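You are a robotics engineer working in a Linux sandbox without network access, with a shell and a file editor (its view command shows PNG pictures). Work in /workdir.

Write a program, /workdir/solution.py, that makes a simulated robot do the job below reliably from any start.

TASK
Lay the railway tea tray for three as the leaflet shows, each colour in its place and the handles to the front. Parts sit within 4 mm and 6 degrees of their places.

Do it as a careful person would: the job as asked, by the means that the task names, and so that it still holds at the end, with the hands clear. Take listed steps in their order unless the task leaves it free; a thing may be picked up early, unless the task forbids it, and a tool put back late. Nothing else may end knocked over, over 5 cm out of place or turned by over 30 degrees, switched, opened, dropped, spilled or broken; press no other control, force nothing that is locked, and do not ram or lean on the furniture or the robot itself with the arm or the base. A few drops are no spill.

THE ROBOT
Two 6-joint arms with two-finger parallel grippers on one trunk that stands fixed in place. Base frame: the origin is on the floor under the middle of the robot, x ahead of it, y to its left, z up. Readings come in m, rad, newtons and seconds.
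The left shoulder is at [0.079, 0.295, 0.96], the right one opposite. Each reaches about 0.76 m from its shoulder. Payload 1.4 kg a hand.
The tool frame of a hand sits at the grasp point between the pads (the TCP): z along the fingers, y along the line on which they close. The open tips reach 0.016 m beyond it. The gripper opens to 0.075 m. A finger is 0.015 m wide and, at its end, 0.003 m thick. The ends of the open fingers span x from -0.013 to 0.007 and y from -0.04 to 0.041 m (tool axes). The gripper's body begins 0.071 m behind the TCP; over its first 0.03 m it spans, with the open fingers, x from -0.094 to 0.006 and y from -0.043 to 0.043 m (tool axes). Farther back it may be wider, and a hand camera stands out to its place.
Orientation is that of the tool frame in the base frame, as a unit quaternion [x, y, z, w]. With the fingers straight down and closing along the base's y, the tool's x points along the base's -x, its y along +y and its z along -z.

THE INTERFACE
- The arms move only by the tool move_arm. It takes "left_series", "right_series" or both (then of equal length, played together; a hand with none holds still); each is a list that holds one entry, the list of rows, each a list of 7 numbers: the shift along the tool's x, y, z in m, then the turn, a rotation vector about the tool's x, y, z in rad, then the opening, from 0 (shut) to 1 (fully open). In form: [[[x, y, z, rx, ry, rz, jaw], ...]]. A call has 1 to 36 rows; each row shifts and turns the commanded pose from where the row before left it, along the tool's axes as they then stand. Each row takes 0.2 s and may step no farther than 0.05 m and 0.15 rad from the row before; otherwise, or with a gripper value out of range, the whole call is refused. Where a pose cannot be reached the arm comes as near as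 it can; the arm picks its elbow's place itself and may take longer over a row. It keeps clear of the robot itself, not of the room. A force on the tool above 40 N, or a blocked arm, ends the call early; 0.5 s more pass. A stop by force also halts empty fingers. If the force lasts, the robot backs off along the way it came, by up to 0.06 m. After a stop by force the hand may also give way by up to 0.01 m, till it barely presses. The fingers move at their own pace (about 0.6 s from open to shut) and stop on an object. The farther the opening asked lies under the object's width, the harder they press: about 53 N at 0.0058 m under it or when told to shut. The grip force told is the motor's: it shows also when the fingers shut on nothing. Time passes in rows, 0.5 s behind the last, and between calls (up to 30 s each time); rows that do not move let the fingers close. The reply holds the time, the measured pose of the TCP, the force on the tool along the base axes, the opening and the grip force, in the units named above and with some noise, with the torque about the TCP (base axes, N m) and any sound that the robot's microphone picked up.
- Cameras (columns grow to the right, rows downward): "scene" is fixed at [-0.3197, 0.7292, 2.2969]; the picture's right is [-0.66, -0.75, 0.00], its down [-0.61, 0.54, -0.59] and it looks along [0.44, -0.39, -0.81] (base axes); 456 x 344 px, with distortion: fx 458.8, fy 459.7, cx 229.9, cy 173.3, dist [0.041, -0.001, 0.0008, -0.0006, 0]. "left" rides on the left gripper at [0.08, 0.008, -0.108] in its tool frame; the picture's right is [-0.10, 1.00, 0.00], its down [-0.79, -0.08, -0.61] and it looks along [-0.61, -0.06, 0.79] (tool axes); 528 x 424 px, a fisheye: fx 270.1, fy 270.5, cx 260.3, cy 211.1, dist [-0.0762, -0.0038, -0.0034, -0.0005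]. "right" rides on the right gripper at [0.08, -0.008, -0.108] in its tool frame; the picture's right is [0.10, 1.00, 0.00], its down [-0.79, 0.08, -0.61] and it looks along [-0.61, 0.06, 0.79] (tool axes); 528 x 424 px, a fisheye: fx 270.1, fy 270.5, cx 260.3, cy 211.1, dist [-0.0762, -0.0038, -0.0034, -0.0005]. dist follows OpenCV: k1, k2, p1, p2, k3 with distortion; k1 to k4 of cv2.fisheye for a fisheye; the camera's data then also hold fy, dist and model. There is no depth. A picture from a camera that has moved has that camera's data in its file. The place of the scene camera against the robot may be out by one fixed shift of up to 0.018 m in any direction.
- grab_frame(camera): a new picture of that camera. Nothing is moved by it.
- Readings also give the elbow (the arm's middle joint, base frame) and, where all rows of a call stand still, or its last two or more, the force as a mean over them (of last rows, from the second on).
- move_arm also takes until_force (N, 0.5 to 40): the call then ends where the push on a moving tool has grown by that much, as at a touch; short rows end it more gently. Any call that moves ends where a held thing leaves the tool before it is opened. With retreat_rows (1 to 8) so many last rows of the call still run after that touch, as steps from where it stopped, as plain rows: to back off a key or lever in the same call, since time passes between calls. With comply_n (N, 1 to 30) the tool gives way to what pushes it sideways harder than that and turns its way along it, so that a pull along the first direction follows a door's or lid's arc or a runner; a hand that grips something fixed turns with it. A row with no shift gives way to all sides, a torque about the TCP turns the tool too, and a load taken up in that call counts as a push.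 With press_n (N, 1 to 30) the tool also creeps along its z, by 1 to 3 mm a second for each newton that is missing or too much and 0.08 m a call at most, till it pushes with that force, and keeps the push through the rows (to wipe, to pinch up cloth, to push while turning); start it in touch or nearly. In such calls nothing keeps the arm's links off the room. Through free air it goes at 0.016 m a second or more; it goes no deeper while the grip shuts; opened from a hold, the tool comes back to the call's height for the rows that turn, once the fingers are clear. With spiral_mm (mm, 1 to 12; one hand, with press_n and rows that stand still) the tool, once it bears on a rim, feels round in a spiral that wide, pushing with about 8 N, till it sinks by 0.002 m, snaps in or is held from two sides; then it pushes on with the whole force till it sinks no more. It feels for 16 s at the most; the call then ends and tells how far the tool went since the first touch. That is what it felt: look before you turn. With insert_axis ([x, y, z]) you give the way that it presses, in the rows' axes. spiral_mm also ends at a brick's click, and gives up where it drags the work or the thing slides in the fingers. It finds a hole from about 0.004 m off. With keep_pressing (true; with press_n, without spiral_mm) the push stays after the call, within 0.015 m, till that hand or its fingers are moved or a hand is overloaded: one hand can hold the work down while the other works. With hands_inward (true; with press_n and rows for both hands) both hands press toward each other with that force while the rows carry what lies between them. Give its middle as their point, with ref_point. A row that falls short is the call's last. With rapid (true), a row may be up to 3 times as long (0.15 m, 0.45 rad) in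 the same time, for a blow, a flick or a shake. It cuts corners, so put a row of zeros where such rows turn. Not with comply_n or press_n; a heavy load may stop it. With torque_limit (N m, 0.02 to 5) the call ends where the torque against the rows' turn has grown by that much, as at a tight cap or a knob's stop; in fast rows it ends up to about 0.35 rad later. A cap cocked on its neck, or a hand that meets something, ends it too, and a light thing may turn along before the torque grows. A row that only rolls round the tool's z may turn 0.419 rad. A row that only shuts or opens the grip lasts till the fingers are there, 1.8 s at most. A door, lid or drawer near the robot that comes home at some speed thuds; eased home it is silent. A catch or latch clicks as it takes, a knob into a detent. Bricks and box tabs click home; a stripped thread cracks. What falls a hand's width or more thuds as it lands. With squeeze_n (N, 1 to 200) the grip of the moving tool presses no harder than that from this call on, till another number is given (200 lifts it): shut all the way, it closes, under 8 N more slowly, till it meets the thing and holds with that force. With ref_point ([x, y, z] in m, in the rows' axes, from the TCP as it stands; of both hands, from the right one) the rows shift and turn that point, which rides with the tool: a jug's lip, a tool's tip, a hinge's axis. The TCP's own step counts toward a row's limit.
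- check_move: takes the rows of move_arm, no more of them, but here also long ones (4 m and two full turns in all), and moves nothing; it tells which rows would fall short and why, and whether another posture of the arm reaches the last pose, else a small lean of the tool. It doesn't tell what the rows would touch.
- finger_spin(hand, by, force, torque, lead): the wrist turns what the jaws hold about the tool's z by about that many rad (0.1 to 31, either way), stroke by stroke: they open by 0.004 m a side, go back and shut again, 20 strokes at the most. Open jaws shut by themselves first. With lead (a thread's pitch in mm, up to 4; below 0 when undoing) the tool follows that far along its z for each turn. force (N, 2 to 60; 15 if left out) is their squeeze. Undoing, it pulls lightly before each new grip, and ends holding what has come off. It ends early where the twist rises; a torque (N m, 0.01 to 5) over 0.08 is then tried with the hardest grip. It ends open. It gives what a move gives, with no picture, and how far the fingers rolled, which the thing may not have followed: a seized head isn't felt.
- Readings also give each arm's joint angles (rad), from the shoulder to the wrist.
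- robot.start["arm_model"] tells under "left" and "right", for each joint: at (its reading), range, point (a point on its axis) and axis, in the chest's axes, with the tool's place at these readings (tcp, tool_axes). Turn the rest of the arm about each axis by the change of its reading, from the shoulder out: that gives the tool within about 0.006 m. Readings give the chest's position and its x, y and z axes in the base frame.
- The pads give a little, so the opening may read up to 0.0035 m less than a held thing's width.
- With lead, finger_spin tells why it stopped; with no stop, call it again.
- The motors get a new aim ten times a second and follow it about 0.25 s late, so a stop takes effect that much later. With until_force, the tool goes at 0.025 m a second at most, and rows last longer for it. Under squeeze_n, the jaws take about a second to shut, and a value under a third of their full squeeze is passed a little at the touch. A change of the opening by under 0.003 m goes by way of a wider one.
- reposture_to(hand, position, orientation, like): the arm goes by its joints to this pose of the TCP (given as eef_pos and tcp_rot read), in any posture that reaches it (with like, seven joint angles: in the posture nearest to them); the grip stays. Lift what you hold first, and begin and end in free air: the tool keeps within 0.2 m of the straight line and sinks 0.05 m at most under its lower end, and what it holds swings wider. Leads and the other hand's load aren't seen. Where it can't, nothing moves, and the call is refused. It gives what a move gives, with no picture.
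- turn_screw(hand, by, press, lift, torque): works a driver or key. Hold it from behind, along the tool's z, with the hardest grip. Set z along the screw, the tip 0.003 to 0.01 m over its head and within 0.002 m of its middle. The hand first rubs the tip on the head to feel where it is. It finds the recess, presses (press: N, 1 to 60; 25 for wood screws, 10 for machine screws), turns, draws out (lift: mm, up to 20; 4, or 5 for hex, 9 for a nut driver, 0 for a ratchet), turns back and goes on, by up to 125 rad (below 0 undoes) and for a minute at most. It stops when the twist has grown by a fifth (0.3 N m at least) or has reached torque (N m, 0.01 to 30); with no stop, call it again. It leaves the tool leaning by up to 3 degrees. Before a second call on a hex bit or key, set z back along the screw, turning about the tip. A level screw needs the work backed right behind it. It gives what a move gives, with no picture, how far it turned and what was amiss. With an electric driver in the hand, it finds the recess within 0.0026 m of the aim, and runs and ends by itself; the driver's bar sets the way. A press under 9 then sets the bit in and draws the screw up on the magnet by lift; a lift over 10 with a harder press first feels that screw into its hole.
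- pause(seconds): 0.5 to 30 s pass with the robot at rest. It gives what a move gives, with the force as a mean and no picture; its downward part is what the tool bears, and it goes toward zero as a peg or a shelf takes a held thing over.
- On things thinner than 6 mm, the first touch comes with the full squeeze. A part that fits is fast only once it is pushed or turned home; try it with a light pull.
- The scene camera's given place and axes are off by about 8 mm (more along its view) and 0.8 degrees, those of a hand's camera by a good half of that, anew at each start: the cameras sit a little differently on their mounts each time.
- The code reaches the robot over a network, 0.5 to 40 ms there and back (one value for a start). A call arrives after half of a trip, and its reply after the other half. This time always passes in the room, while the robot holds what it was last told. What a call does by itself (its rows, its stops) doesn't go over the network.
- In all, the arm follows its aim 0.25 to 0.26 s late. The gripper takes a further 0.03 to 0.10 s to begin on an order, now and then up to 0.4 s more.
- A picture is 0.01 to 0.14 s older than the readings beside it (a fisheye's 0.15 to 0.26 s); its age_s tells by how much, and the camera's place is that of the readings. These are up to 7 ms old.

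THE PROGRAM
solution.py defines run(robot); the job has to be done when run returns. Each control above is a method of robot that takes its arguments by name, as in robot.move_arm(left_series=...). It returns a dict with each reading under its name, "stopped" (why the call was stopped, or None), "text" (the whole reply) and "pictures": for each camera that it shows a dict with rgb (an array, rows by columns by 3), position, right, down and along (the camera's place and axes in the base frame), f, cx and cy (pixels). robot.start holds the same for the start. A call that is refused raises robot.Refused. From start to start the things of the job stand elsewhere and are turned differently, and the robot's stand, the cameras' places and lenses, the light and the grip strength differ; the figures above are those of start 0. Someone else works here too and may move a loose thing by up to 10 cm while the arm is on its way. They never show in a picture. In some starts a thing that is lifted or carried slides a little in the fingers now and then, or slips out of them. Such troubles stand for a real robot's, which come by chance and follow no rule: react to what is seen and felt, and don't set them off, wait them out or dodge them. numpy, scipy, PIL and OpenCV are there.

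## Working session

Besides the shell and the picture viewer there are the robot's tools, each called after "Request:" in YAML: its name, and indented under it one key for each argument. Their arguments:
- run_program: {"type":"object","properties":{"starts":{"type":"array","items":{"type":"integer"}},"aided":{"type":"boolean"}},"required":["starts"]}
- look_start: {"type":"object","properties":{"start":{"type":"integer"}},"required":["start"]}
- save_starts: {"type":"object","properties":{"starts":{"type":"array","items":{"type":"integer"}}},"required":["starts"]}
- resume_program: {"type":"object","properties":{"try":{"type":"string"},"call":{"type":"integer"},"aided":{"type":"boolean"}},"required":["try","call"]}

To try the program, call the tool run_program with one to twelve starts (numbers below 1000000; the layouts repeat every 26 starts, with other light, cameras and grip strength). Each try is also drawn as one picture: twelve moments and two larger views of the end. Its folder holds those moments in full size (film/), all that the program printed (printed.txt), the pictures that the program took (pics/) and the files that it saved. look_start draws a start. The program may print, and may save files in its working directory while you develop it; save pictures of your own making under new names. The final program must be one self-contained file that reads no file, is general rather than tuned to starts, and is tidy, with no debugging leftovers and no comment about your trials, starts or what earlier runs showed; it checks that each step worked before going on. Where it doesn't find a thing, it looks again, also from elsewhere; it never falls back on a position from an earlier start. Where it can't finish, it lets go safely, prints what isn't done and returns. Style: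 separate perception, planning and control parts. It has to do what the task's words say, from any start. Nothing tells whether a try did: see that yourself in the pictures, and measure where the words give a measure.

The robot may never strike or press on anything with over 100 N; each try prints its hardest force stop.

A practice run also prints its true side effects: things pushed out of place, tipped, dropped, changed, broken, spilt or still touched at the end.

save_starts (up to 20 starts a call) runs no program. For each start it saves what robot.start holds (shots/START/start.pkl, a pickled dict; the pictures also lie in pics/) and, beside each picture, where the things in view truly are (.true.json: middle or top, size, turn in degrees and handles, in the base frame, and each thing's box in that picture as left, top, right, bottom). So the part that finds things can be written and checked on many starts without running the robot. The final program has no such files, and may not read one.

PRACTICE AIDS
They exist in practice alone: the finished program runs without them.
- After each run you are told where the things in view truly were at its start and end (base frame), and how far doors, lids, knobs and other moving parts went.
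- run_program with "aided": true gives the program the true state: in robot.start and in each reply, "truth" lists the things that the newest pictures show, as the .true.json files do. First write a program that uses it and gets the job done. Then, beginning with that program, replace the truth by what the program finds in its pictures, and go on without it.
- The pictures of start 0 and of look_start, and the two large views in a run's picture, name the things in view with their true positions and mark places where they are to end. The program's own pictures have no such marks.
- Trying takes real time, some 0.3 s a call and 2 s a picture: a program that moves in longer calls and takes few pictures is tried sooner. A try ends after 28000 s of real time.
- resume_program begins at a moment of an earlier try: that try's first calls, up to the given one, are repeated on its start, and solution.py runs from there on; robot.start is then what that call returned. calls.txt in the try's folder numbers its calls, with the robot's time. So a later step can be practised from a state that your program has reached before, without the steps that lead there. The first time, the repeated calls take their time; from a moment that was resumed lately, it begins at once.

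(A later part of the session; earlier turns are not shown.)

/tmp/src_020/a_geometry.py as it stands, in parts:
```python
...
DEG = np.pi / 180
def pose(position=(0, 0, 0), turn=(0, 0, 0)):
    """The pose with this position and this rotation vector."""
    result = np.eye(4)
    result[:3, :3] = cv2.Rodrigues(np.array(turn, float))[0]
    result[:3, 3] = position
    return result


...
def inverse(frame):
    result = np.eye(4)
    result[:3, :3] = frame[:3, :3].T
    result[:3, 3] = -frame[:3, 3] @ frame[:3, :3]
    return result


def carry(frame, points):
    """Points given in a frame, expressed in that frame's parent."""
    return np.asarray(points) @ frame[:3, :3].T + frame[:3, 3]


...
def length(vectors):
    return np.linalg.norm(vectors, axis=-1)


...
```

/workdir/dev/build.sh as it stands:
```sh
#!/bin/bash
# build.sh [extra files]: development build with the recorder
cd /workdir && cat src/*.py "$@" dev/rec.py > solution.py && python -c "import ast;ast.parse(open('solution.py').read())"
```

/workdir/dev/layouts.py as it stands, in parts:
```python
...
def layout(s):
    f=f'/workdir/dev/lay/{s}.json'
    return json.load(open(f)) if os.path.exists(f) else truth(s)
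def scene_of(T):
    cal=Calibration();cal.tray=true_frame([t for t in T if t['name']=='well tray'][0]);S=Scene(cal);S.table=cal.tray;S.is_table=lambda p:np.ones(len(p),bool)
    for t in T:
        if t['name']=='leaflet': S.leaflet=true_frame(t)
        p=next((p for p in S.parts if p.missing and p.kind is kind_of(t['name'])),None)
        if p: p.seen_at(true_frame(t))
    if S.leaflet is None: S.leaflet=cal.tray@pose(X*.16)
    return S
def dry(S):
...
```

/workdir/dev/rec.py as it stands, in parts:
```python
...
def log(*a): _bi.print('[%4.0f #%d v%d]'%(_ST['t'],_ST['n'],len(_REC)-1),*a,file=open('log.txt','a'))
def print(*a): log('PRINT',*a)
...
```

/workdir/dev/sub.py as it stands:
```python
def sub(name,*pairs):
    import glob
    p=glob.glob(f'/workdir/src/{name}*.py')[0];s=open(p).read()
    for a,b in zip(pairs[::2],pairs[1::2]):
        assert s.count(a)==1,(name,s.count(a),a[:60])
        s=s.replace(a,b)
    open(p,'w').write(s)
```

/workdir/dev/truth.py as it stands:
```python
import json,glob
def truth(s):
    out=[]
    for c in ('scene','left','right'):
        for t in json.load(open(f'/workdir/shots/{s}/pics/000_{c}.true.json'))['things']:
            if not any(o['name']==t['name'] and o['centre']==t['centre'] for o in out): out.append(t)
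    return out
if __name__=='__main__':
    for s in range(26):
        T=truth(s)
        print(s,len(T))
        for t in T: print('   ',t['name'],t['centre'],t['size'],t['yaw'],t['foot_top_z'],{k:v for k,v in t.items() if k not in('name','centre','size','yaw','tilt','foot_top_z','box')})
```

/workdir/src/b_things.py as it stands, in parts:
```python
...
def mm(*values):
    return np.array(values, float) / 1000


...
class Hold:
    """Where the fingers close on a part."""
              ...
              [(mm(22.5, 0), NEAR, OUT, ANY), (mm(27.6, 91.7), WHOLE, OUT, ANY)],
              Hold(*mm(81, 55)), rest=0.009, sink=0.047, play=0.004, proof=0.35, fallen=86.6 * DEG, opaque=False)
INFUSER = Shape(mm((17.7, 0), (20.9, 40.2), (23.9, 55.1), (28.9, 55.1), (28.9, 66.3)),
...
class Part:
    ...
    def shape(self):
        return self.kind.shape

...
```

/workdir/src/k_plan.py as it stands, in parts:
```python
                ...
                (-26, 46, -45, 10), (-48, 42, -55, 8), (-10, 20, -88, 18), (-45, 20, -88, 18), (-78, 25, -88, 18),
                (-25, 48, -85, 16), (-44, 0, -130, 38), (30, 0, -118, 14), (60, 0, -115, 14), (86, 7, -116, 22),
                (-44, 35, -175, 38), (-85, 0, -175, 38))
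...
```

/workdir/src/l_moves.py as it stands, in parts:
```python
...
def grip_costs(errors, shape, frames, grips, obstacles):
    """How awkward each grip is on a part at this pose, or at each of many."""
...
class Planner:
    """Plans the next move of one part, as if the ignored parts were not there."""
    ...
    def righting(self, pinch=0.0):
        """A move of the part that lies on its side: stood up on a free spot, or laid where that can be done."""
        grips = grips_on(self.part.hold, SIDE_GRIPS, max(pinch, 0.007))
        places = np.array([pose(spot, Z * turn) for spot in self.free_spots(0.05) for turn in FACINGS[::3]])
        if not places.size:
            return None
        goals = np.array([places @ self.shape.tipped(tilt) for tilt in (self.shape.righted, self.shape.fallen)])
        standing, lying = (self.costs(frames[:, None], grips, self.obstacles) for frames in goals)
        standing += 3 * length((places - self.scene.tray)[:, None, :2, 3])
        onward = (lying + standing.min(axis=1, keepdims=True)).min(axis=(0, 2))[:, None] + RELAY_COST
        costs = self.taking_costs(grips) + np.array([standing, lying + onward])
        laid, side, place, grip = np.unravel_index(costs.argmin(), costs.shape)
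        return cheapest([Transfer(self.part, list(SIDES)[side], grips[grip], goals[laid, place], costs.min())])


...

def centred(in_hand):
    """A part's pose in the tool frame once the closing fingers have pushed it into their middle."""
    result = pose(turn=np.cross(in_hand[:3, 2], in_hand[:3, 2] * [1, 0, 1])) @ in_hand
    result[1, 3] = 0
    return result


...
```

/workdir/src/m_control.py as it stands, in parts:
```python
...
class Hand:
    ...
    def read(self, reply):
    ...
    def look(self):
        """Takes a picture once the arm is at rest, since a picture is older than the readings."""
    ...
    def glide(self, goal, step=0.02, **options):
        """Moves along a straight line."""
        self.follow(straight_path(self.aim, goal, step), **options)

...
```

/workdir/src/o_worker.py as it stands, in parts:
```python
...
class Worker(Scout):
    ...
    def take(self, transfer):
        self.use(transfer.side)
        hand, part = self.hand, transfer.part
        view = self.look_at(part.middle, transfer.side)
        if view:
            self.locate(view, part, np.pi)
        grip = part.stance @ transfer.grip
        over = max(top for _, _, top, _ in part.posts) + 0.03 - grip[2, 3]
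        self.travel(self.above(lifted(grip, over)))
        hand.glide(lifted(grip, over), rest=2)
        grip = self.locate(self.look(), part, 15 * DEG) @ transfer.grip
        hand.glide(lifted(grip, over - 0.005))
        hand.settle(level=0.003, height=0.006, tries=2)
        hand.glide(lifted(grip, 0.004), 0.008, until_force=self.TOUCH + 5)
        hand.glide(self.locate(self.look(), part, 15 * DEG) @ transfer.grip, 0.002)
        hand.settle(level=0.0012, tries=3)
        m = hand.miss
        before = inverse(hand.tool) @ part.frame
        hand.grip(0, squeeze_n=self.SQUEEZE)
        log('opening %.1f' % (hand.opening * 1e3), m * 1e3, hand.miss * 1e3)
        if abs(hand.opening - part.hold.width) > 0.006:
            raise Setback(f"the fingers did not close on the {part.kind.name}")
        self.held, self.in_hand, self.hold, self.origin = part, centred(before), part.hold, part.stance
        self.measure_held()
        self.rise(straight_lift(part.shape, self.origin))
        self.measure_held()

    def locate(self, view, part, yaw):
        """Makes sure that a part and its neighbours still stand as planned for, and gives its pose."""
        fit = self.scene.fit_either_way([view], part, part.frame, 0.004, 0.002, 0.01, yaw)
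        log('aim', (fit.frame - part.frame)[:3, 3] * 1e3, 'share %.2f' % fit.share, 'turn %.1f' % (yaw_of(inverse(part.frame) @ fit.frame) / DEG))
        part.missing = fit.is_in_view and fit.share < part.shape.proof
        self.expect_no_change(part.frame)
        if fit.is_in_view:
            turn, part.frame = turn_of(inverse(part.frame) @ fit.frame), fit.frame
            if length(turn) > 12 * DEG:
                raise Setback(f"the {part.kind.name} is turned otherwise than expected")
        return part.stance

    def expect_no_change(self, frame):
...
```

Request:
run_program:
  starts: [1024,36,62,88,25,51]
  aided: true

```text
start 1024: the program ran to its end; ended at 175 s after 111 calls; force stops 0; side effects: none; picture: runs/029_start1024/film.png
truly, at the start (base frame, m): silver glass holder middle [0.462, -0.162, 0.768], turned -63.0 degrees; tea glass middle [0.821, 0.33, 0.786], turned -129.0 degrees; green tea infuser middle [0.469, 0.48, 0.773], turned -60.0 degrees; brass glass holder middle [0.403, 0.133, 0.768], turned 101.0 degrees; tea glass middle [0.556, 0.328, 0.786], turned -80.0 degrees; black tea infuser middle [0.58, -0.186, 0.773], turned -1.0 degrees; copper glass holder middle [0.492, -0.273, 0.768], turned 95.0 degrees; tea glass middle [0.4, 0.021, 0.786], turned 86.0 degrees; red tea infuser middle [0.645, 0.421, 0.773], turned 2.0 degrees; sugar pot middle [0.613, -0.373, 0.766], turned 104.0 degrees; sugar pot lid middle [0.448, 0.28, 0.756], turned -58.0 degrees; well tray middle [0.57, 0.05, 0.753], turned -90.0 degrees
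truly, at the end (base frame, m): silver glass holder middle [0.462, -0.162, 0.768], turned -63.0 degrees; tea glass middle [0.399, -0.234, 0.786], turned 170.0 degrees; green tea infuser middle [0.469, 0.48, 0.773], turned -60.0 degrees; brass glass holder middle [0.403, 0.133, 0.768], turned 101.0 degrees; tea glass middle [0.556, 0.328, 0.786], turned -80.0 degrees; black tea infuser middle [0.58, -0.186, 0.773], turned -1.0 degrees; copper glass holder middle [0.492, -0.273, 0.768], turned 95.0 degrees; tea glass middle [0.4, 0.021, 0.786], turned 86.0 degrees; red tea infuser middle [0.645, 0.421, 0.773], turned 2.0 degrees; sugar pot middle [0.613, -0.373, 0.766], turned 104.0 degrees

start 36: the program ran to its end; ended at 166 s after 103 calls; force stops 0; side effects: none; picture: runs/029_start36/film.png
truly, at the start (base frame, m): silver glass holder middle [0.462, -0.162, 0.768], turned -63.0 degrees; tea glass middle [0.821, 0.33, 0.786], turned -129.0 degrees; green tea infuser middle [0.469, 0.48, 0.773], turned -60.0 degrees; brass glass holder middle [0.403, 0.133, 0.768], turned 101.0 degrees; tea glass middle [0.556, 0.328, 0.786], turned -80.0 degrees; black tea infuser middle [0.58, -0.186, 0.773], turned -1.0 degrees; copper glass holder middle [0.492, -0.273, 0.768], turned 95.0 degrees; tea glass middle [0.4, 0.021, 0.786], turned 86.0 degrees; red tea infuser middle [0.645, 0.421, 0.773], turned 2.0 degrees; sugar pot middle [0.613, -0.373, 0.766], turned 104.0 degrees; sugar pot lid middle [0.448, 0.28, 0.756], turned -58.0 degrees; well tray middle [0.57, 0.05, 0.753], turned -90.0 degrees
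truly, at the end (base frame, m): silver glass holder middle [0.462, -0.162, 0.768], turned -63.0 degrees; tea glass middle [0.835, 0.334, 0.786], turned -142.0 degrees; green tea infuser middle [0.469, 0.48, 0.773], turned -60.0 degrees; brass glass holder middle [0.403, 0.133, 0.768], turned 101.0 degrees; tea glass middle [0.556, 0.328, 0.786], turned -80.0 degrees; black tea infuser middle [0.58, -0.186, 0.773], turned -1.0 degrees; copper glass holder middle [0.492, -0.273, 0.768], turned 95.0 degrees; tea glass middle [0.4, 0.021, 0.786], turned 86.0 degrees; red tea infuser middle [0.645, 0.421, 0.773], turned 2.0 degrees; sugar pot middle [0.613, -0.373, 0.766], turned 104.0 degrees; sugar pot lid middle [0.448, 0.28, 0.756], turned -58.0 degrees

start 62: the program ran to its end; ended at 165 s after 100 calls; force stops 0; side effects: none; picture: runs/029_start62/film.png
truly, at the start (base frame, m): silver glass holder middle [0.462, -0.162, 0.768], turned -63.0 degrees; tea glass middle [0.821, 0.33, 0.786], turned -129.0 degrees; green tea infuser middle [0.469, 0.48, 0.773], turned -60.0 degrees; brass glass holder middle [0.403, 0.133, 0.768], turned 101.0 degrees; tea glass middle [0.556, 0.328, 0.786], turned -80.0 degrees; black tea infuser middle [0.58, -0.186, 0.773], turned -1.0 degrees; copper glass holder middle [0.492, -0.273, 0.768], turned 95.0 degrees; tea glass middle [0.4, 0.021, 0.786], turned 86.0 degrees; red tea infuser middle [0.645, 0.421, 0.773], turned 2.0 degrees; sugar pot middle [0.613, -0.373, 0.766], turned 104.0 degrees; sugar pot lid middle [0.448, 0.28, 0.756], turned -58.0 degrees; well tray middle [0.57, 0.05, 0.753], turned -90.0 degrees
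truly, at the end (base frame, m): silver glass holder middle [0.462, -0.162, 0.768], turned -63.0 degrees; tea glass middle [0.838, 0.338, 0.786], turned -150.0 degrees; green tea infuser middle [0.469, 0.48, 0.773], turned -60.0 degrees; brass glass holder middle [0.403, 0.133, 0.768], turned 101.0 degrees; tea glass middle [0.556, 0.328, 0.786], turned -80.0 degrees; black tea infuser middle [0.58, -0.186, 0.773], turned -1.0 degrees; copper glass holder middle [0.492, -0.273, 0.768], turned 95.0 degrees; tea glass middle [0.4, 0.021, 0.786], turned 86.0 degrees; red tea infuser middle [0.645, 0.421, 0.773], turned 2.0 degrees; sugar pot middle [0.613, -0.373, 0.766], turned 104.0 degrees; sugar pot lid middle [0.448, 0.28, 0.756], turned -58.0 degrees

start 88: the program ran to its end; ended at 159 s after 101 calls; force stops 0; side effects: none; picture: runs/029_start88/film.png
truly, at the start (base frame, m): silver glass holder middle [0.462, -0.162, 0.768], turned -63.0 degrees; tea glass middle [0.821, 0.33, 0.786], turned -129.0 degrees; green tea infuser middle [0.469, 0.48, 0.773], turned -60.0 degrees; brass glass holder middle [0.403, 0.133, 0.768], turned 101.0 degrees; tea glass middle [0.556, 0.328, 0.786], turned -80.0 degrees; black tea infuser middle [0.58, -0.186, 0.773], turned -1.0 degrees; copper glass holder middle [0.492, -0.273, 0.768], turned 95.0 degrees; tea glass middle [0.4, 0.021, 0.786], turned 86.0 degrees; red tea infuser middle [0.645, 0.421, 0.773], turned 2.0 degrees; sugar pot middle [0.613, -0.373, 0.766], turned 104.0 degrees; sugar pot lid middle [0.448, 0.28, 0.756], turned -58.0 degrees
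truly, at the end (base frame, m): silver glass holder middle [0.462, -0.162, 0.768], turned -63.0 degrees; tea glass middle [0.828, 0.326, 0.786], turned -111.0 degrees; green tea infuser middle [0.469, 0.48, 0.773], turned -60.0 degrees; brass glass holder middle [0.403, 0.133, 0.768], turned 101.0 degrees; tea glass middle [0.556, 0.328, 0.786], turned -80.0 degrees; black tea infuser middle [0.58, -0.186, 0.773], turned -1.0 degrees; copper glass holder middle [0.492, -0.273, 0.768], turned 95.0 degrees; tea glass middle [0.4, 0.021, 0.786], turned 86.0 degrees; red tea infuser middle [0.645, 0.421, 0.773], turned 2.0 degrees; sugar pot middle [0.613, -0.373, 0.766], turned 104.0 degrees; sugar pot lid middle [0.448, 0.28, 0.756], turned -58.0 degrees

start 25: the program ran to its end; ended at 171 s after 107 calls; force stops 0; side effects: none; picture: runs/029_start25/film.png
truly, at the start (base frame, m): silver glass holder middle [0.307, -0.33, 0.768], turned -174.0 degrees; tea glass middle [0.315, -0.062, 0.786], turned 5.0 degrees; green tea infuser middle [0.579, 0.079, 0.773], turned -89.0 degrees; brass glass holder middle [0.311, -0.161, 0.768], turned 164.0 degrees; tea glass middle [0.414, 0.211, 0.786], turned -120.0 degrees; black tea infuser middle [0.529, -0.386, 0.773], turned 118.0 degrees; copper glass holder middle [0.338, -0.49, 0.768], turned -108.0 degrees; tea glass middle [0.366, -0.634, 0.786], turned -5.0 degrees; red tea infuser middle [0.412, 0.099, 0.773], turned 141.0 degrees; sugar pot middle [0.649, -0.588, 0.766], turned -168.0 degrees; sugar pot lid middle [0.577, 0.228, 0.756], turned -69.0 degrees
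truly, at the end (base frame, m): silver glass holder middle [0.307, -0.33, 0.768], turned -174.0 degrees; tea glass middle [0.315, -0.062, 0.786], turned 5.0 degrees; green tea infuser middle [0.579, 0.079, 0.773], turned -89.0 degrees; brass glass holder middle [0.311, -0.161, 0.768], turned 164.0 degrees; tea glass middle [0.414, 0.211, 0.786], turned -120.0 degrees; black tea infuser middle [0.529, -0.386, 0.773], turned 118.0 degrees; copper glass holder middle [0.338, -0.49, 0.768], turned -108.0 degrees; tea glass middle [0.366, -0.634, 0.786], turned -5.0 degrees; red tea infuser middle [0.412, 0.099, 0.773], turned 141.0 degrees; sugar pot middle [0.649, -0.588, 0.766], turned -168.0 degrees; sugar pot lid middle [0.577, 0.228, 0.756], turned -69.0 degrees

start 51: the program ran to its end; ended at 170 s after 107 calls; force stops 0; side effects: none; picture: runs/029_start51/film.png
truly, at the start (base frame, m): silver glass holder middle [0.307, -0.33, 0.768], turned -174.0 degrees; tea glass middle [0.315, -0.062, 0.786], turned 5.0 degrees; green tea infuser middle [0.579, 0.079, 0.773], turned -89.0 degrees; brass glass holder middle [0.311, -0.161, 0.768], turned 164.0 degrees; tea glass middle [0.414, 0.211, 0.786], turned -120.0 degrees; black tea infuser middle [0.529, -0.386, 0.773], turned 118.0 degrees; copper glass holder middle [0.338, -0.49, 0.768], turned -108.0 degrees; tea glass middle [0.366, -0.634, 0.786], turned -5.0 degrees; red tea infuser middle [0.412, 0.099, 0.773], turned 141.0 degrees; sugar pot middle [0.649, -0.588, 0.766], turned -168.0 degrees; sugar pot lid middle [0.577, 0.228, 0.756], turned -69.0 degrees
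truly, at the end (base frame, m): silver glass holder middle [0.307, -0.33, 0.768], turned -174.0 degrees; tea glass middle [0.315, -0.062, 0.786], turned 5.0 degrees; green tea infuser middle [0.579, 0.079, 0.773], turned -89.0 degrees; brass glass holder middle [0.311, -0.161, 0.768], turned 164.0 degrees; tea glass middle [0.414, 0.211, 0.786], turned -120.0 degrees; black tea infuser middle [0.529, -0.386, 0.773], turned 118.0 degrees; copper glass holder middle [0.338, -0.49, 0.768], turned -108.0 degrees; tea glass middle [0.366, -0.634, 0.786], turned -5.0 degrees; red tea infuser middle [0.412, 0.099, 0.773], turned 141.0 degrees; sugar pot middle [0.649, -0.588, 0.766], turned -168.0 degrees; sugar pot lid middle [0.577, 0.228, 0.756], turned -69.0 degrees
```

```bash
cd /workdir; for s in 1024 36 62 88; do echo "== $s"; sed -n '/pinch/,$p' runs/029_start$s/log.txt | cut -c1-170 | sed -E 's/^\[[^]]*v([0-9]+)\]/\1/'; done; for s in 25 51; do grep "probe\|PRINT\|REPLY" runs/029_start$s/log.txt | sed -E 's/^\[[^]]*\]//' | cut -c1-150; done
```

```text
== 1024
23 pinch 21 [  3.2  23.2 -11.8 -32.9  -0.  -21.   -6.9   2.5  -2.7  -0.4 -18.4   2.5]
23 ===== glass (right well) left lean 75 cost 11.6 False [826.3 332.1] [ 404.2 -232.5]  
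24 aim [ 1.3  1.3 -0.4] share 0.88 turn 0.0
25 aim [-2.1  0.7 -1. ] share 0.93 turn 0.0
26 aim [-0.6 -0.1  0.2] share 0.86 turn 0.0
26 opening 51.6 [0.3 0.7 0.4] [-0.9  0.7 -3.7]
27 held [73.6 -0.7 43.3] change [ 3.2 -0.8  4.7] axis [-1.7  0.6] share 0.92
28 held [73.1 -0.7 44.4] change [1.2 0.1 0.1] axis [0.2 0.6] share 0.98
29 held [73.2 -0.9 44.1] change [-0.4  0.2  0. ] axis [ 1.4 -2. ] share 0.89
30 held [73.3 -0.6 43.7] change [ 0.   0.5 -0. ] axis [ 0.8 -1.8] share 0.90
30 PRINT FETCHED
30 END cpu 19
== 36
23 pinch 25 [  2.7  23.1 -14.9 -30.7  -0.6 -21.3  -6.7   3.3  -3.3  -0.3 -18.9   3.1]
23 ===== glass (right well) left lean 75 cost 11.3 False [828.5 333. ] [ 405.3 -232.2]  
24 aim [ 1.7  1.9 -0.6] share 0.87 turn 0.0
25 aim [-3.8 -0.7  0.4] share 0.86 turn 0.0
26 aim [-0.7  0.1 -0.1] share 0.89 turn 0.0
26 REPLY stopped in row 1 (left hand): the held thing left the tool; the commanded pose is now the measured one ['stopped in row 1 (left hand): the held thing
26 PRINT Setback: stopped in row 1 (left hand): the held thing left the tool.
26 pinch 21 [  2.7  23.1 -14.9 -30.7  -0.6 -21.3  -6.7   3.3  -3.3  -0.3 -18.9   3.1]
26 ===== glass (right well) left lean 75 cost 13.5 False [825.7 334.3] [ 405.3 -232.2]  
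27 aim [16.5  4.7  1.2] share 0.83 turn -0.0
27 PRINT Setback: a pose is out of the left arm's reach.
27 PRINT no plan [842.2 339. ]
27 END cpu 22
== 62
23 pinch 25 [  2.1  24.3 -15.4 -30.1   0.  -22.   -6.8   3.2  -3.8  -1.  -19.4   2.4]
23 ===== glass (right well) left lean 75 cost 11.3 False [828.6 331.7] [ 404.2 -232.5]  
24 aim [0.2 2.1 0.2] share 0.89 turn -0.0
25 aim [-3.8 -0.5  0.5] share 0.92 turn 0.0
26 aim [-0.1 -0.7  0. ] share 0.87 turn -0.0
26 opening 0.1 [0.8 0.5 1.5] [-0.1  0.8 -1.7]
26 PRINT Setback: the fingers did not close on the glass.
26 pinch 21 [  2.1  24.3 -15.4 -30.1   0.  -22.   -6.8   3.2  -3.8  -1.  -19.4   2.4]
26 ===== glass (right well) left lean 75 cost 13.5 False [825.  332.6] [ 404.2 -232.5]  
27 aim [18.2  9.   1.7] share 0.86 turn 0.0
27 PRINT Setback: a pose is out of the left arm's reach.
27 PRINT no plan [843.2 341.6]
27 END cpu 21
== 88
23 pinch 25 [  2.8  25.2 -14.8 -31.3  -0.5 -22.8  -7.5   2.8  -3.6  -1.3 -22.6   3.4]
23 ===== glass (right well) left lean 75 cost 11.2 False [827.3 331.8] [ 404.2 -233.1]  
24 aim [1.5 1.6 0.2] share 0.88 turn 0.0
25 aim [-3.1 -0.2  0.7] share 0.88 turn 0.0
26 aim [-0.4 -0.2  0.3] share 0.86 turn 0.0
26 opening 32.9 [ 0.1  1.1 -0.8] [-0.6  0.9 -2.2]
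26 PRINT Setback: the fingers did not close on the glass.
26 pinch 21 [  2.8  25.2 -14.8 -31.3  -0.5 -22.8  -7.5   2.8  -3.6  -1.3 -22.6   3.4]
26 ===== glass (right well) left lean 75 cost 13.5 False [825.3 333. ] [ 404.2 -233.1]  
27 aim [ 9.7 -4.   0.3] share 0.88 turn -0.0
27 PRINT Setback: a pose is out of the left arm's reach.
27 PRINT no plan [835.  329.1]
27 END cpu 21
 probe lean 80 aim gap 15 gap 14.6 cam 42.1 [-4.1 -0.5  1.1]
 probe lean 80 aim gap 12 gap 12.2 cam 39.7 [-3.3 -0.3  1.4]
 probe lean 80 aim gap 9 gap 7.5 cam 34.9 [-2.7 -0.7  1.4]
 probe lean 80 aim gap 6 gap 6.6 cam 34.0 [-4.5 -1.   1.9]
 probe lean 80 aim gap 3 gap 3.2 cam 30.6 [-4.2 -0.9  1.8]
 probe lean 80 aim gap 0 gap 0.6 cam 28.0 [-4.3 -0.9  1.9]
 probe lean 80 aim gap -3 gap -2.1 cam 25.3 [-4.4 -0.7  1.9]
 probe lean 80 aim gap -6 gap -3.7 cam 23.8 [-2.7 -0.5  1.7]
 probe lean 80 aim gap -9 gap -9.1 cam 18.4 [-4.3 -0.7  2.1]
 probe lean 80 aim gap -12 gap -8.5 cam 19.0 [-2.5 -0.7  1.8]
 probe lean 80 aim gap -15 gap -8.8 cam 18.7 [-5.  -1.2  3. ]
 probe lean 80 aim gap -18 gap -9.3 cam 18.3 [-5.6 -1.   4.1]
 probe lean 80 aim gap -21 gap -9.1 cam 18.4 [-6.5 -1.2  5.2]
 probe lean 90 aim gap 15 gap 13.5 cam 42.1 [-4.5 -0.3  1.7]
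 probe lean 90 aim gap 12 gap 12.8 cam 41.4 [-4.2 -0.5  1.8]
 probe lean 90 aim gap 9 gap 11.3 cam 40.0 [-2.1  0.4  1.3]
 probe lean 90 aim gap 6 gap 4.1 cam 32.7 [-4.3 -0.4  2.1]
 probe lean 90 aim gap 3 gap 2.9 cam 31.6 [-2.5 -0.1  1.6]
 probe lean 90 aim gap 0 gap -2.7 cam 25.9 [-3.4 -0.2  1.8]
 probe lean 90 aim gap -3 gap -5.9 cam 22.7 [-4.2 -0.3  2.4]
 probe lean 90 aim gap -6 gap -7.7 cam 21.0 [-4.1 -0.6  2.1]
 probe lean 90 aim gap -9 gap -8.0 cam 20.7 [-4.4 -0.4  3. ]
 probe lean 90 aim gap -12 gap -7.8 cam 20.9 [-4.9 -0.4  3.5]
 probe lean 90 aim gap -15 gap -7.9 cam 20.9 [-4.5 -0.3  4.2]
 probe lean 90 aim gap -18 gap -8.1 cam 20.8 [-6.  -0.5  5.2]
 probe lean 90 aim gap -21 gap -8.3 cam 20.6 [-4.  -0.2  4.6]
 probe lean 80 aim gap 15 gap 15.4 cam 36.9 [-3.5 -0.1  1.6]
 probe lean 80 aim gap 12 gap 12.1 cam 33.7 [-3.5 -0.7  1.8]
 probe lean 80 aim gap 9 gap 8.9 cam 30.4 [-5.3 -1.   1.8]
 probe lean 80 aim gap 6 gap 4.4 cam 25.9 [-4.9 -0.6  2. ]
 probe lean 80 aim gap 3 gap 2.6 cam 24.1 [-3.3 -0.8  1.6]
 probe lean 80 aim gap 0 gap -1.0 cam 20.5 [-4.4 -0.3  1.5]
 probe lean 80 aim gap -3 gap -1.5 cam 20.1 [-3.5 -0.5  1.9]
 probe lean 80 aim gap -6 gap -7.0 cam 14.5 [-4.  -0.6  2. ]
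 probe lean 80 aim gap -9 gap -8.1 cam 13.4 [-3.7 -0.6  1.8]
 probe lean 80 aim gap -12 gap -9.4 cam 12.1 [-5.3 -0.8  3.1]
 probe lean 80 aim gap -15 gap -9.0 cam 12.5 [-3.4 -0.2  2.4]
 probe lean 80 aim gap -18 gap -9.6 cam 11.9 [-6.1 -0.9  4.4]
 probe lean 80 aim gap -21 gap -9.2 cam 12.4 [-6.1 -0.9  5.3]
 probe lean 90 aim gap 15 gap 12.7 cam 34.4 [-3.8 -0.1  1.7]
 probe lean 90 aim gap 12 gap 11.5 cam 33.2 [-3.4 -0.1  1.6]
 probe lean 90 aim gap 9 gap 10.4 cam 32.1 [-4.2 -0.6  2. ]
 probe lean 90 aim gap 6 gap 5.3 cam 27.0 [-3.4 -0.7  1.6]
 probe lean 90 aim gap 3 gap 2.0 cam 23.7 [-4.7 -0.8  2.3]
 probe lean 90 aim gap 0 gap -0.9 cam 20.8 [-4.  -0.5  1.8]
 probe lean 90 aim gap -3 gap -4.5 cam 17.2 [-4.4 -0.5  2.2]
 probe lean 90 aim gap -6 gap -6.4 cam 15.3 [-4.3 -0.5  2.2]
 probe lean 90 aim gap -9 gap -8.1 cam 13.7 [-3.7 -0.7  2.3]
 probe lean 90 aim gap -12 gap -8.1 cam 13.6 [-4.2 -0.5  2.7]
 probe lean 90 aim gap -15 gap -7.9 cam 13.9 [-4.9 -1.1  3.6]
 probe lean 90 aim gap -18 gap -8.2 cam 13.5 [-4.7 -0.8  4.5]
 probe lean 90 aim gap -21 gap -8.3 cam 13.4 [-5.4 -0.8  4.4]
```

```bash
cd /workdir; cat dev/sub.py; grep -n "def hold" -B2 -A5 src/*.py; grep -n "def stance" -B2 -A8 src/*.py; grep -n "\.pinch\|PINCHES\|LEANS\|^from\|^import" src/*.py; grep -n "def fit_held" -A22 src/g_scene.py
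```

```text
def sub(name,*pairs):
    import glob
    p=glob.glob(f'/workdir/src/{name}*.py')[0];s=open(p).read()
    for a,b in zip(pairs[::2],pairs[1::2]):
        assert s.count(a)==1,(name,s.count(a),a[:60])
        s=s.replace(a,b)
    open(p,'w').write(s)
src/b_things.py-141-
src/b_things.py-142-
src/b_things.py:143:def holder(name, inside, outside):
src/b_things.py-144-    return Kind(f"{name} holder", HOLDER, [(mm(10, 56), inside), (mm(21, 56), inside), (mm(18, 15), outside)],
src/b_things.py-145-                inside)
src/b_things.py-146-
src/b_things.py-147-
src/b_things.py-148-def infuser(name, paint):
--
src/b_things.py-214-
src/b_things.py-215-    @property
src/b_things.py:216:    def hold(self):
src/b_things.py-217-        return self.is_lying and self.shape.fallen_hold or self.shape.hold
src/b_things.py-218-
src/b_things.py-219-    @property
src/b_things.py-220-    def stance(self):
src/b_things.py-221-        """The pose for which it is gripped: a slight tilt is left to the closing fingers."""
--
src/o_worker.py-71-        return view
src/o_worker.py-72-
src/o_worker.py:73:    def holding_at(self, frame):
src/o_worker.py-74-        """The tool's pose that gives the held part this pose."""
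src/o_worker.py-75-        return frame @ inverse(self.in_hand)
src/o_worker.py-76-
src/o_worker.py-77-    def bring(self, goal):
src/o_worker.py-78-        """Carries the held part to above this pose."""
src/b_things.py-218-
src/b_things.py-219-    @property
src/b_things.py:220:    def stance(self):
src/b_things.py-221-        """The pose for which it is gripped: a slight tilt is left to the closing fingers."""
src/b_things.py-222-        pivot = pose(Z * self.hold.height)
src/b_things.py-223-        return self.frame if self.is_lying else upright(self.frame @ pivot) @ inverse(pivot)
src/b_things.py-224-
src/b_things.py-225-    @property
src/b_things.py-226-    def posts(self):
src/b_things.py-227-        """Upright cylinders (x, y, top, radius) that cover it."""
src/b_things.py-228-        if self.is_lying:
src/a_geometry.py:10:import itertools
src/a_geometry.py:11:from contextlib import suppress
src/a_geometry.py:12:from dataclasses import dataclass, field
src/a_geometry.py:13:from functools import partial
src/a_geometry.py:15:import cv2
src/a_geometry.py:16:import numpy as np
src/a_geometry.py:17:from scipy.spatial.transform import Rotation
src/l_moves.py:6:LEANS = np.array([-38, -30, -20, -10, 0, 10, 20, 30, 38, 46, 54, 62, 69, 75]) * DEG
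src/l_moves.py:7:GRIPS = np.array([[hand_pose(0 * Z, facing, lean) for lean in LEANS] for facing in FACINGS])
src/l_moves.py:10:CLEAR_OF_HANDLE = np.abs(np.sin(FACINGS))[:, None] < np.where(LEANS < 50 * DEG, 0.7, 0.4)
src/l_moves.py:11:PINCHES = mm(0, 10, 16, 21, 25)  # ever nearer the fingertips, for a part that is out of reach otherwise
src/l_moves.py:28:    return pose(Z * hold.height) @ turns @ pose(-Z * max(pinch, hold.pinch))
src/l_moves.py:120:        seating[..., (LEANS < -15 * DEG) | (LEANS > 50 * DEG)] += 5 * RELAY_COST  # the camera would see too little
src/l_moves.py:155:    plans = map(planner.righting, PINCHES[::2]) if part.is_lying else map(partial(planner.toward, seat), PINCHES)
111:    def fit_held(self, view, part, in_hand, hold):
112-        """Fits a part that may have slid or swung between the fingers; a greater move needs a better match."""
113-        freedom = freedom_about(in_hand[:3, :3], Z * hold.height, mm(3, 0.6, 3), (0.02, 0.1, 0.02))
114-        best = self.fit_part([view], part, view.tool @ in_hand, freedom / 4, 15 * DEG)
115-        for scale in (1, 3):
116-            if best.share < 0.7:
117-                fit = self.fit_part([view], part, view.tool @ in_hand, freedom * scale, 15 * DEG)
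118-                best = fit if fit.share > best.share + 0.05 * (1 + scale) else best
119-        return best
120-
121-    def tray_outline(self, view, frame):
122-        parts, outline = [part for part in self.known() if part.shape.opaque], tray_outline(view, frame)
123-        return outline.without(hidden_among(parts, view.eye, carry(frame, outline.points)))
124-
125-    def tray_in(self, view):
126-        """The tray's pose as this picture alone shows it, or None if it is not where it was."""
127-        fit = fit_outline([view], self.tray_outline, self.tray, np.diag([0.0015] * 3 + [0.004] * 3), (6, 4, 2, 2))
128-        self.tray_missing = fit.is_in_view and fit.share < self.TRAY_PROOF
129-        return None if self.tray_missing else fit.frame
130-
131-    def follow_tray(self, views):
132-        """Finds the tray anew in these pictures and tells whether it did; seated parts go along with it."""
133-        rough = search_tray(views)
```

```bash
cd /workdir; cp -r src /tmp/src_release_1; python - <<'E'
exec(open('dev/sub.py').read())
sub('a_','dataclass, field\n','dataclass, field, replace\n')
sub('b_','''        return self.is_lying and self.shape.fallen_hold or self.shape.hold
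''','''        if not self.is_lying:
            return self.shape.hold
        hold = self.shape.fallen_hold or self.shape.hold
        return replace(hold, pinch=max(hold.pinch, 0.007))
''','Hold(*mm(81, 55))','Hold(*mm(83, 55))')
sub('k_','(86, 7, -116, 22)','(83, 7, -116, 22)')
sub('l_','54, 62, 69, 75])','54, 62, 67, 72, 76, 80])',
'PINCHES = mm(0, 10, 16, 21, 25)','PINCHES = mm(0, 9, 14, 17, 20, 23, 26)',
'SIDE_GRIPS, max(pinch, 0.007))','SIDE_GRIPS, pinch)',
'PINCHES[::2]','PINCHES[::3]',
'''def centred(in_hand):''','''def deepest_grip(scene, transfer):
    """The tool's pose for a planned grip, taken as deep into the fingers as the part's place now allows."""
    part, errors = transfer.part, scene.calibration.errors[transfer.side]
    spare = length(transfer.grip[:3, 3] - Z * part.hold.height) - part.hold.pinch
    grips = np.array([transfer.grip @ pose(Z * slide) for slide in np.linspace(spare, 0, 15)])
    costs = grip_costs(errors, part.shape, part.stance, grips, Planner(scene, part).obstacles)
    return part.stance @ next(iter(grips[np.isfinite(costs)]), transfer.grip)


def centred(in_hand):''')
sub('o_','''        grip = self.locate(self.look(), part, 15 * DEG) @ transfer.grip
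''','''        self.locate(self.look(), part, 15 * DEG)
        grip = deepest_grip(self.scene, transfer)
''','''        hand.glide(self.locate(self.look(), part, 15 * DEG) @ transfer.grip, 0.002)
''','''        self.locate(self.look(), part, 15 * DEG)
        hand.glide(deepest_grip(self.scene, transfer), 0.002)
        log('pinch used %.1f' % (carry(inverse(hand.aim) @ part.stance, Z * part.hold.height)[2] * 1e3))
''','still stand as planned for, and gives its pose."""','still stand as planned for, and updates its pose."""',
'''than expected")
        return part.stance
''','''than expected")
''')
E
cat > /tmp/r2.py <<'E'
exec(open('/workdir/dev/layouts.py').read().split("if __name__")[0])
for s in map(int,sys.argv[1:]):
    t=time.time();print(s,dry(scene_of(layout(s))),'%.0fs'%(time.time()-t),flush=True)
E
(python /tmp/r2.py $(seq 0 12) > /tmp/a.txt & python /tmp/r2.py $(seq 13 25) > /tmp/b.txt; wait); cat /tmp/a.txt /tmp/b.txt; bash dev/build.sh dev/far.py
```

```text
0 sug:R30(3) lid:R38(2) sil:R38(5) bra:L20(5)R30(2) cop:R20(3) gla:L30(1) gla:R30(1) gla:L54(6)R20(1) gre:L30(1) bla:R62(8)R30(1) red:L20(3)R20(1) 11s
1 sug:R30(3) lid:L46(3) sil:R38(4) bra:L20(2) cop:R20(5)L30(3) gla:L30(1) gla:R30(1) gla:L54(6)R20(1) gre:L20(0) bla:R30(1) red:R30(1) 7s
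2 sug:R30(4) lid:L30(1) sil:R20(4)L20(2) bra:L20(3) cop:R20(2) gla:L30(1) gla:R30(1) gla:L30(2) gre:L20(1) bla:R30(1) red:L30(1) 2s
3 sug:R30(3) lid:L38(2) sil:L10(2) bra:L20(2) cop:R20(2) gla:L20(0) gla:L20(1) gla:R30(1) gre:L38(2) bla:R30(1) red:L30(1) 1s
4 sug:R20(3) lid:R20(1) sil:R-10(9)R20(2) bra:L10(5) cop:R10(4) gla:R20(0) gla:L20(1) gla:L46(3) gre:L20(0) bla:R10(1) red:L30(1) 5s
5 sug:R30(4) lid:L46(3) sil:L20(3) bra:L30(2) cop:R30(3) gla:L30(1) gla:L46(3) gla:R62(8)R20(1) gre:L20(1) bla:R30(1) red:L38(2) 5s
6 sug:R30(3) lid:L38(2) sil:L20(2) bra:L20(2) cop:R20(2) gla:L20(0) gla:R20(1) gla:L38(2) gre:L20(0) bla:R30(1) red:L38(2) 1s
7 sug:R30(4) lid:R38(3) sil:R30(5)L20(2) bra:L20(2) cop:R20(2) gla:L20(1) gla:R30(1) gla:L38(3) gre:L30(1) bla:R54(7)R30(1) red:L38(2) 4s
8 sug:R30(4) lid:L46(3) sil:R38(3) bra:L30(3) cop:R30(2) gla:L20(1) gla:L30(1) gla:R20(1) gre:L20(1) bla:R30(1) red:L38(2) 1s
9 sug:R30(3) lid:L38(2) sil:R30(3) bra:R20(3) cop:L30(3) gla:L30(1) gla:L30(1) gla:R30(1) gre:L20(0) bla:R20(1) red:L30(2) 1s
10 sug:R46(5) lid:L46(3) sil:L46(4) bra:L10(6)L30(3) cop:R20(6)R30(3) gla:L30(1) gla:L30(2) gla:L76(12)R30(1) gre:L30(1) bla:R38(3) red:L46(3) 11s
11 sug:R20(3) lid:L38(3) sil:R30(3) bra:L10(5)R20(2) cop:R20(2) gla:R30(1) gla:L30(2) gla:L72(12)R20(0) gre:L20(1) bla:R30(1) red:L38(2) 8s
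12 sug:R30(3) lid:L38(3) sil:R30(3) bra:R20(2) cop:R20(2) gla:L20(0) gla:R20(1) gla:L38(3) gre:L30(1) bla:R20(1) red:L38(2) 2s
13 sug:R30(4) lid:L30(1) sil:R20(6)R38(3) bra:L20(5)L20(2) cop:L30(3) gla:L20(0) gla:R30(1) gla:L38(3) gre:L20(0) bla:R30(1) red:R20(1) 5s
14 sug:R30(3) lid:R46(3) sil:R30(3) bra:L30(3) cop:R20(3) gla:L30(1) gla:R30(1) gla:L46(4) gre:L30(1) bla:R30(1) red:L20(3)R20(1) 3s
15 sug:R20(3) lid:L30(1) sil:R30(3) bra:L20(2) cop:R20(2) gla:L30(1) gla:R20(1) gla:L38(2) gre:L20(0) bla:R30(1) red:L30(1) 1s
16 sug:R20(3) lid:R30(2) sil:R38(6)R20(3) bra:R30(2) cop:R20(3) gla:R30(1) gla:R30(1) gla:L38(4)R20(1) gre:L30(1) bla:R20(0) red:L30(3)R20(0) 6s
17 sug:R30(3) lid:L46(3) sil:R20(5)R20(2) bra:L30(7)L30(3) cop:R20(2) gla:R20(1) gla:L30(1) gla:L46(3) gre:L20(1) bla:R46(3) red:L20(3)R20(0) 9s
18 sug:R38(4) lid:L38(4) sil:R38(7)L20(2) bra:L30(3) cop:R20(4) gla:L30(1) gla:L30(1) gla:R38(2) gre:L20(1) bla:R30(1) red:L38(2) 3s
19 sug:R30(4) lid:L20(4)R30(1) sil:R30(3) bra:L38(4) cop:R20(2) gla:L30(1) gla:R30(1) gla:L30(4)R20(1) gre:L46(4) bla:R30(1) red:R20(1) 4s
20 sug:R38(4) lid:L20(5)R38(2) sil:R20(7)R38(4) bra:L38(4) cop:R30(2) gla:L30(1) gla:L54(8)R30(1) gla:R67(9)R30(1) gre:L30(2) bla:R46(3) red:R46(3) 12s
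21 sug:R30(3) lid:L46(3) sil:R30(6)R30(2) bra:L30(3) cop:R20(4) gla:L30(1) gla:L30(2) gla:L20(3)R20(1) gre:L30(1) bla:R46(4) red:L46(3) 7s
22 sug:R30(3) lid:R30(1) sil:R30(2) bra:R30(2) cop:R20(6)R20(2) gla:L30(1) gla:R38(2) gla:R46(3) gre:R30(1) bla:R30(1) red:L30(3)R20(1) 4s
23 sug:R30(4) lid:L38(2) sil:R30(6)L20(2) bra:L20(2) cop:R0(5) gla:L20(0) gla:L20(1) gla:R20(1) gre:L30(1) bla:R38(2) red:L38(2) 3sTraceback (most recent call last):
  File "/tmp/r2.py", line 3, in <module>
    t=time.time();print(s,dry(scene_of(layout(s))),'%.0fs'%(time.time()-t),flush=True)
                              ~~~~~~~~^^^^^^^^^^^
  File "<string>", line 14, in scene_of
IndexError: list index out of range
```

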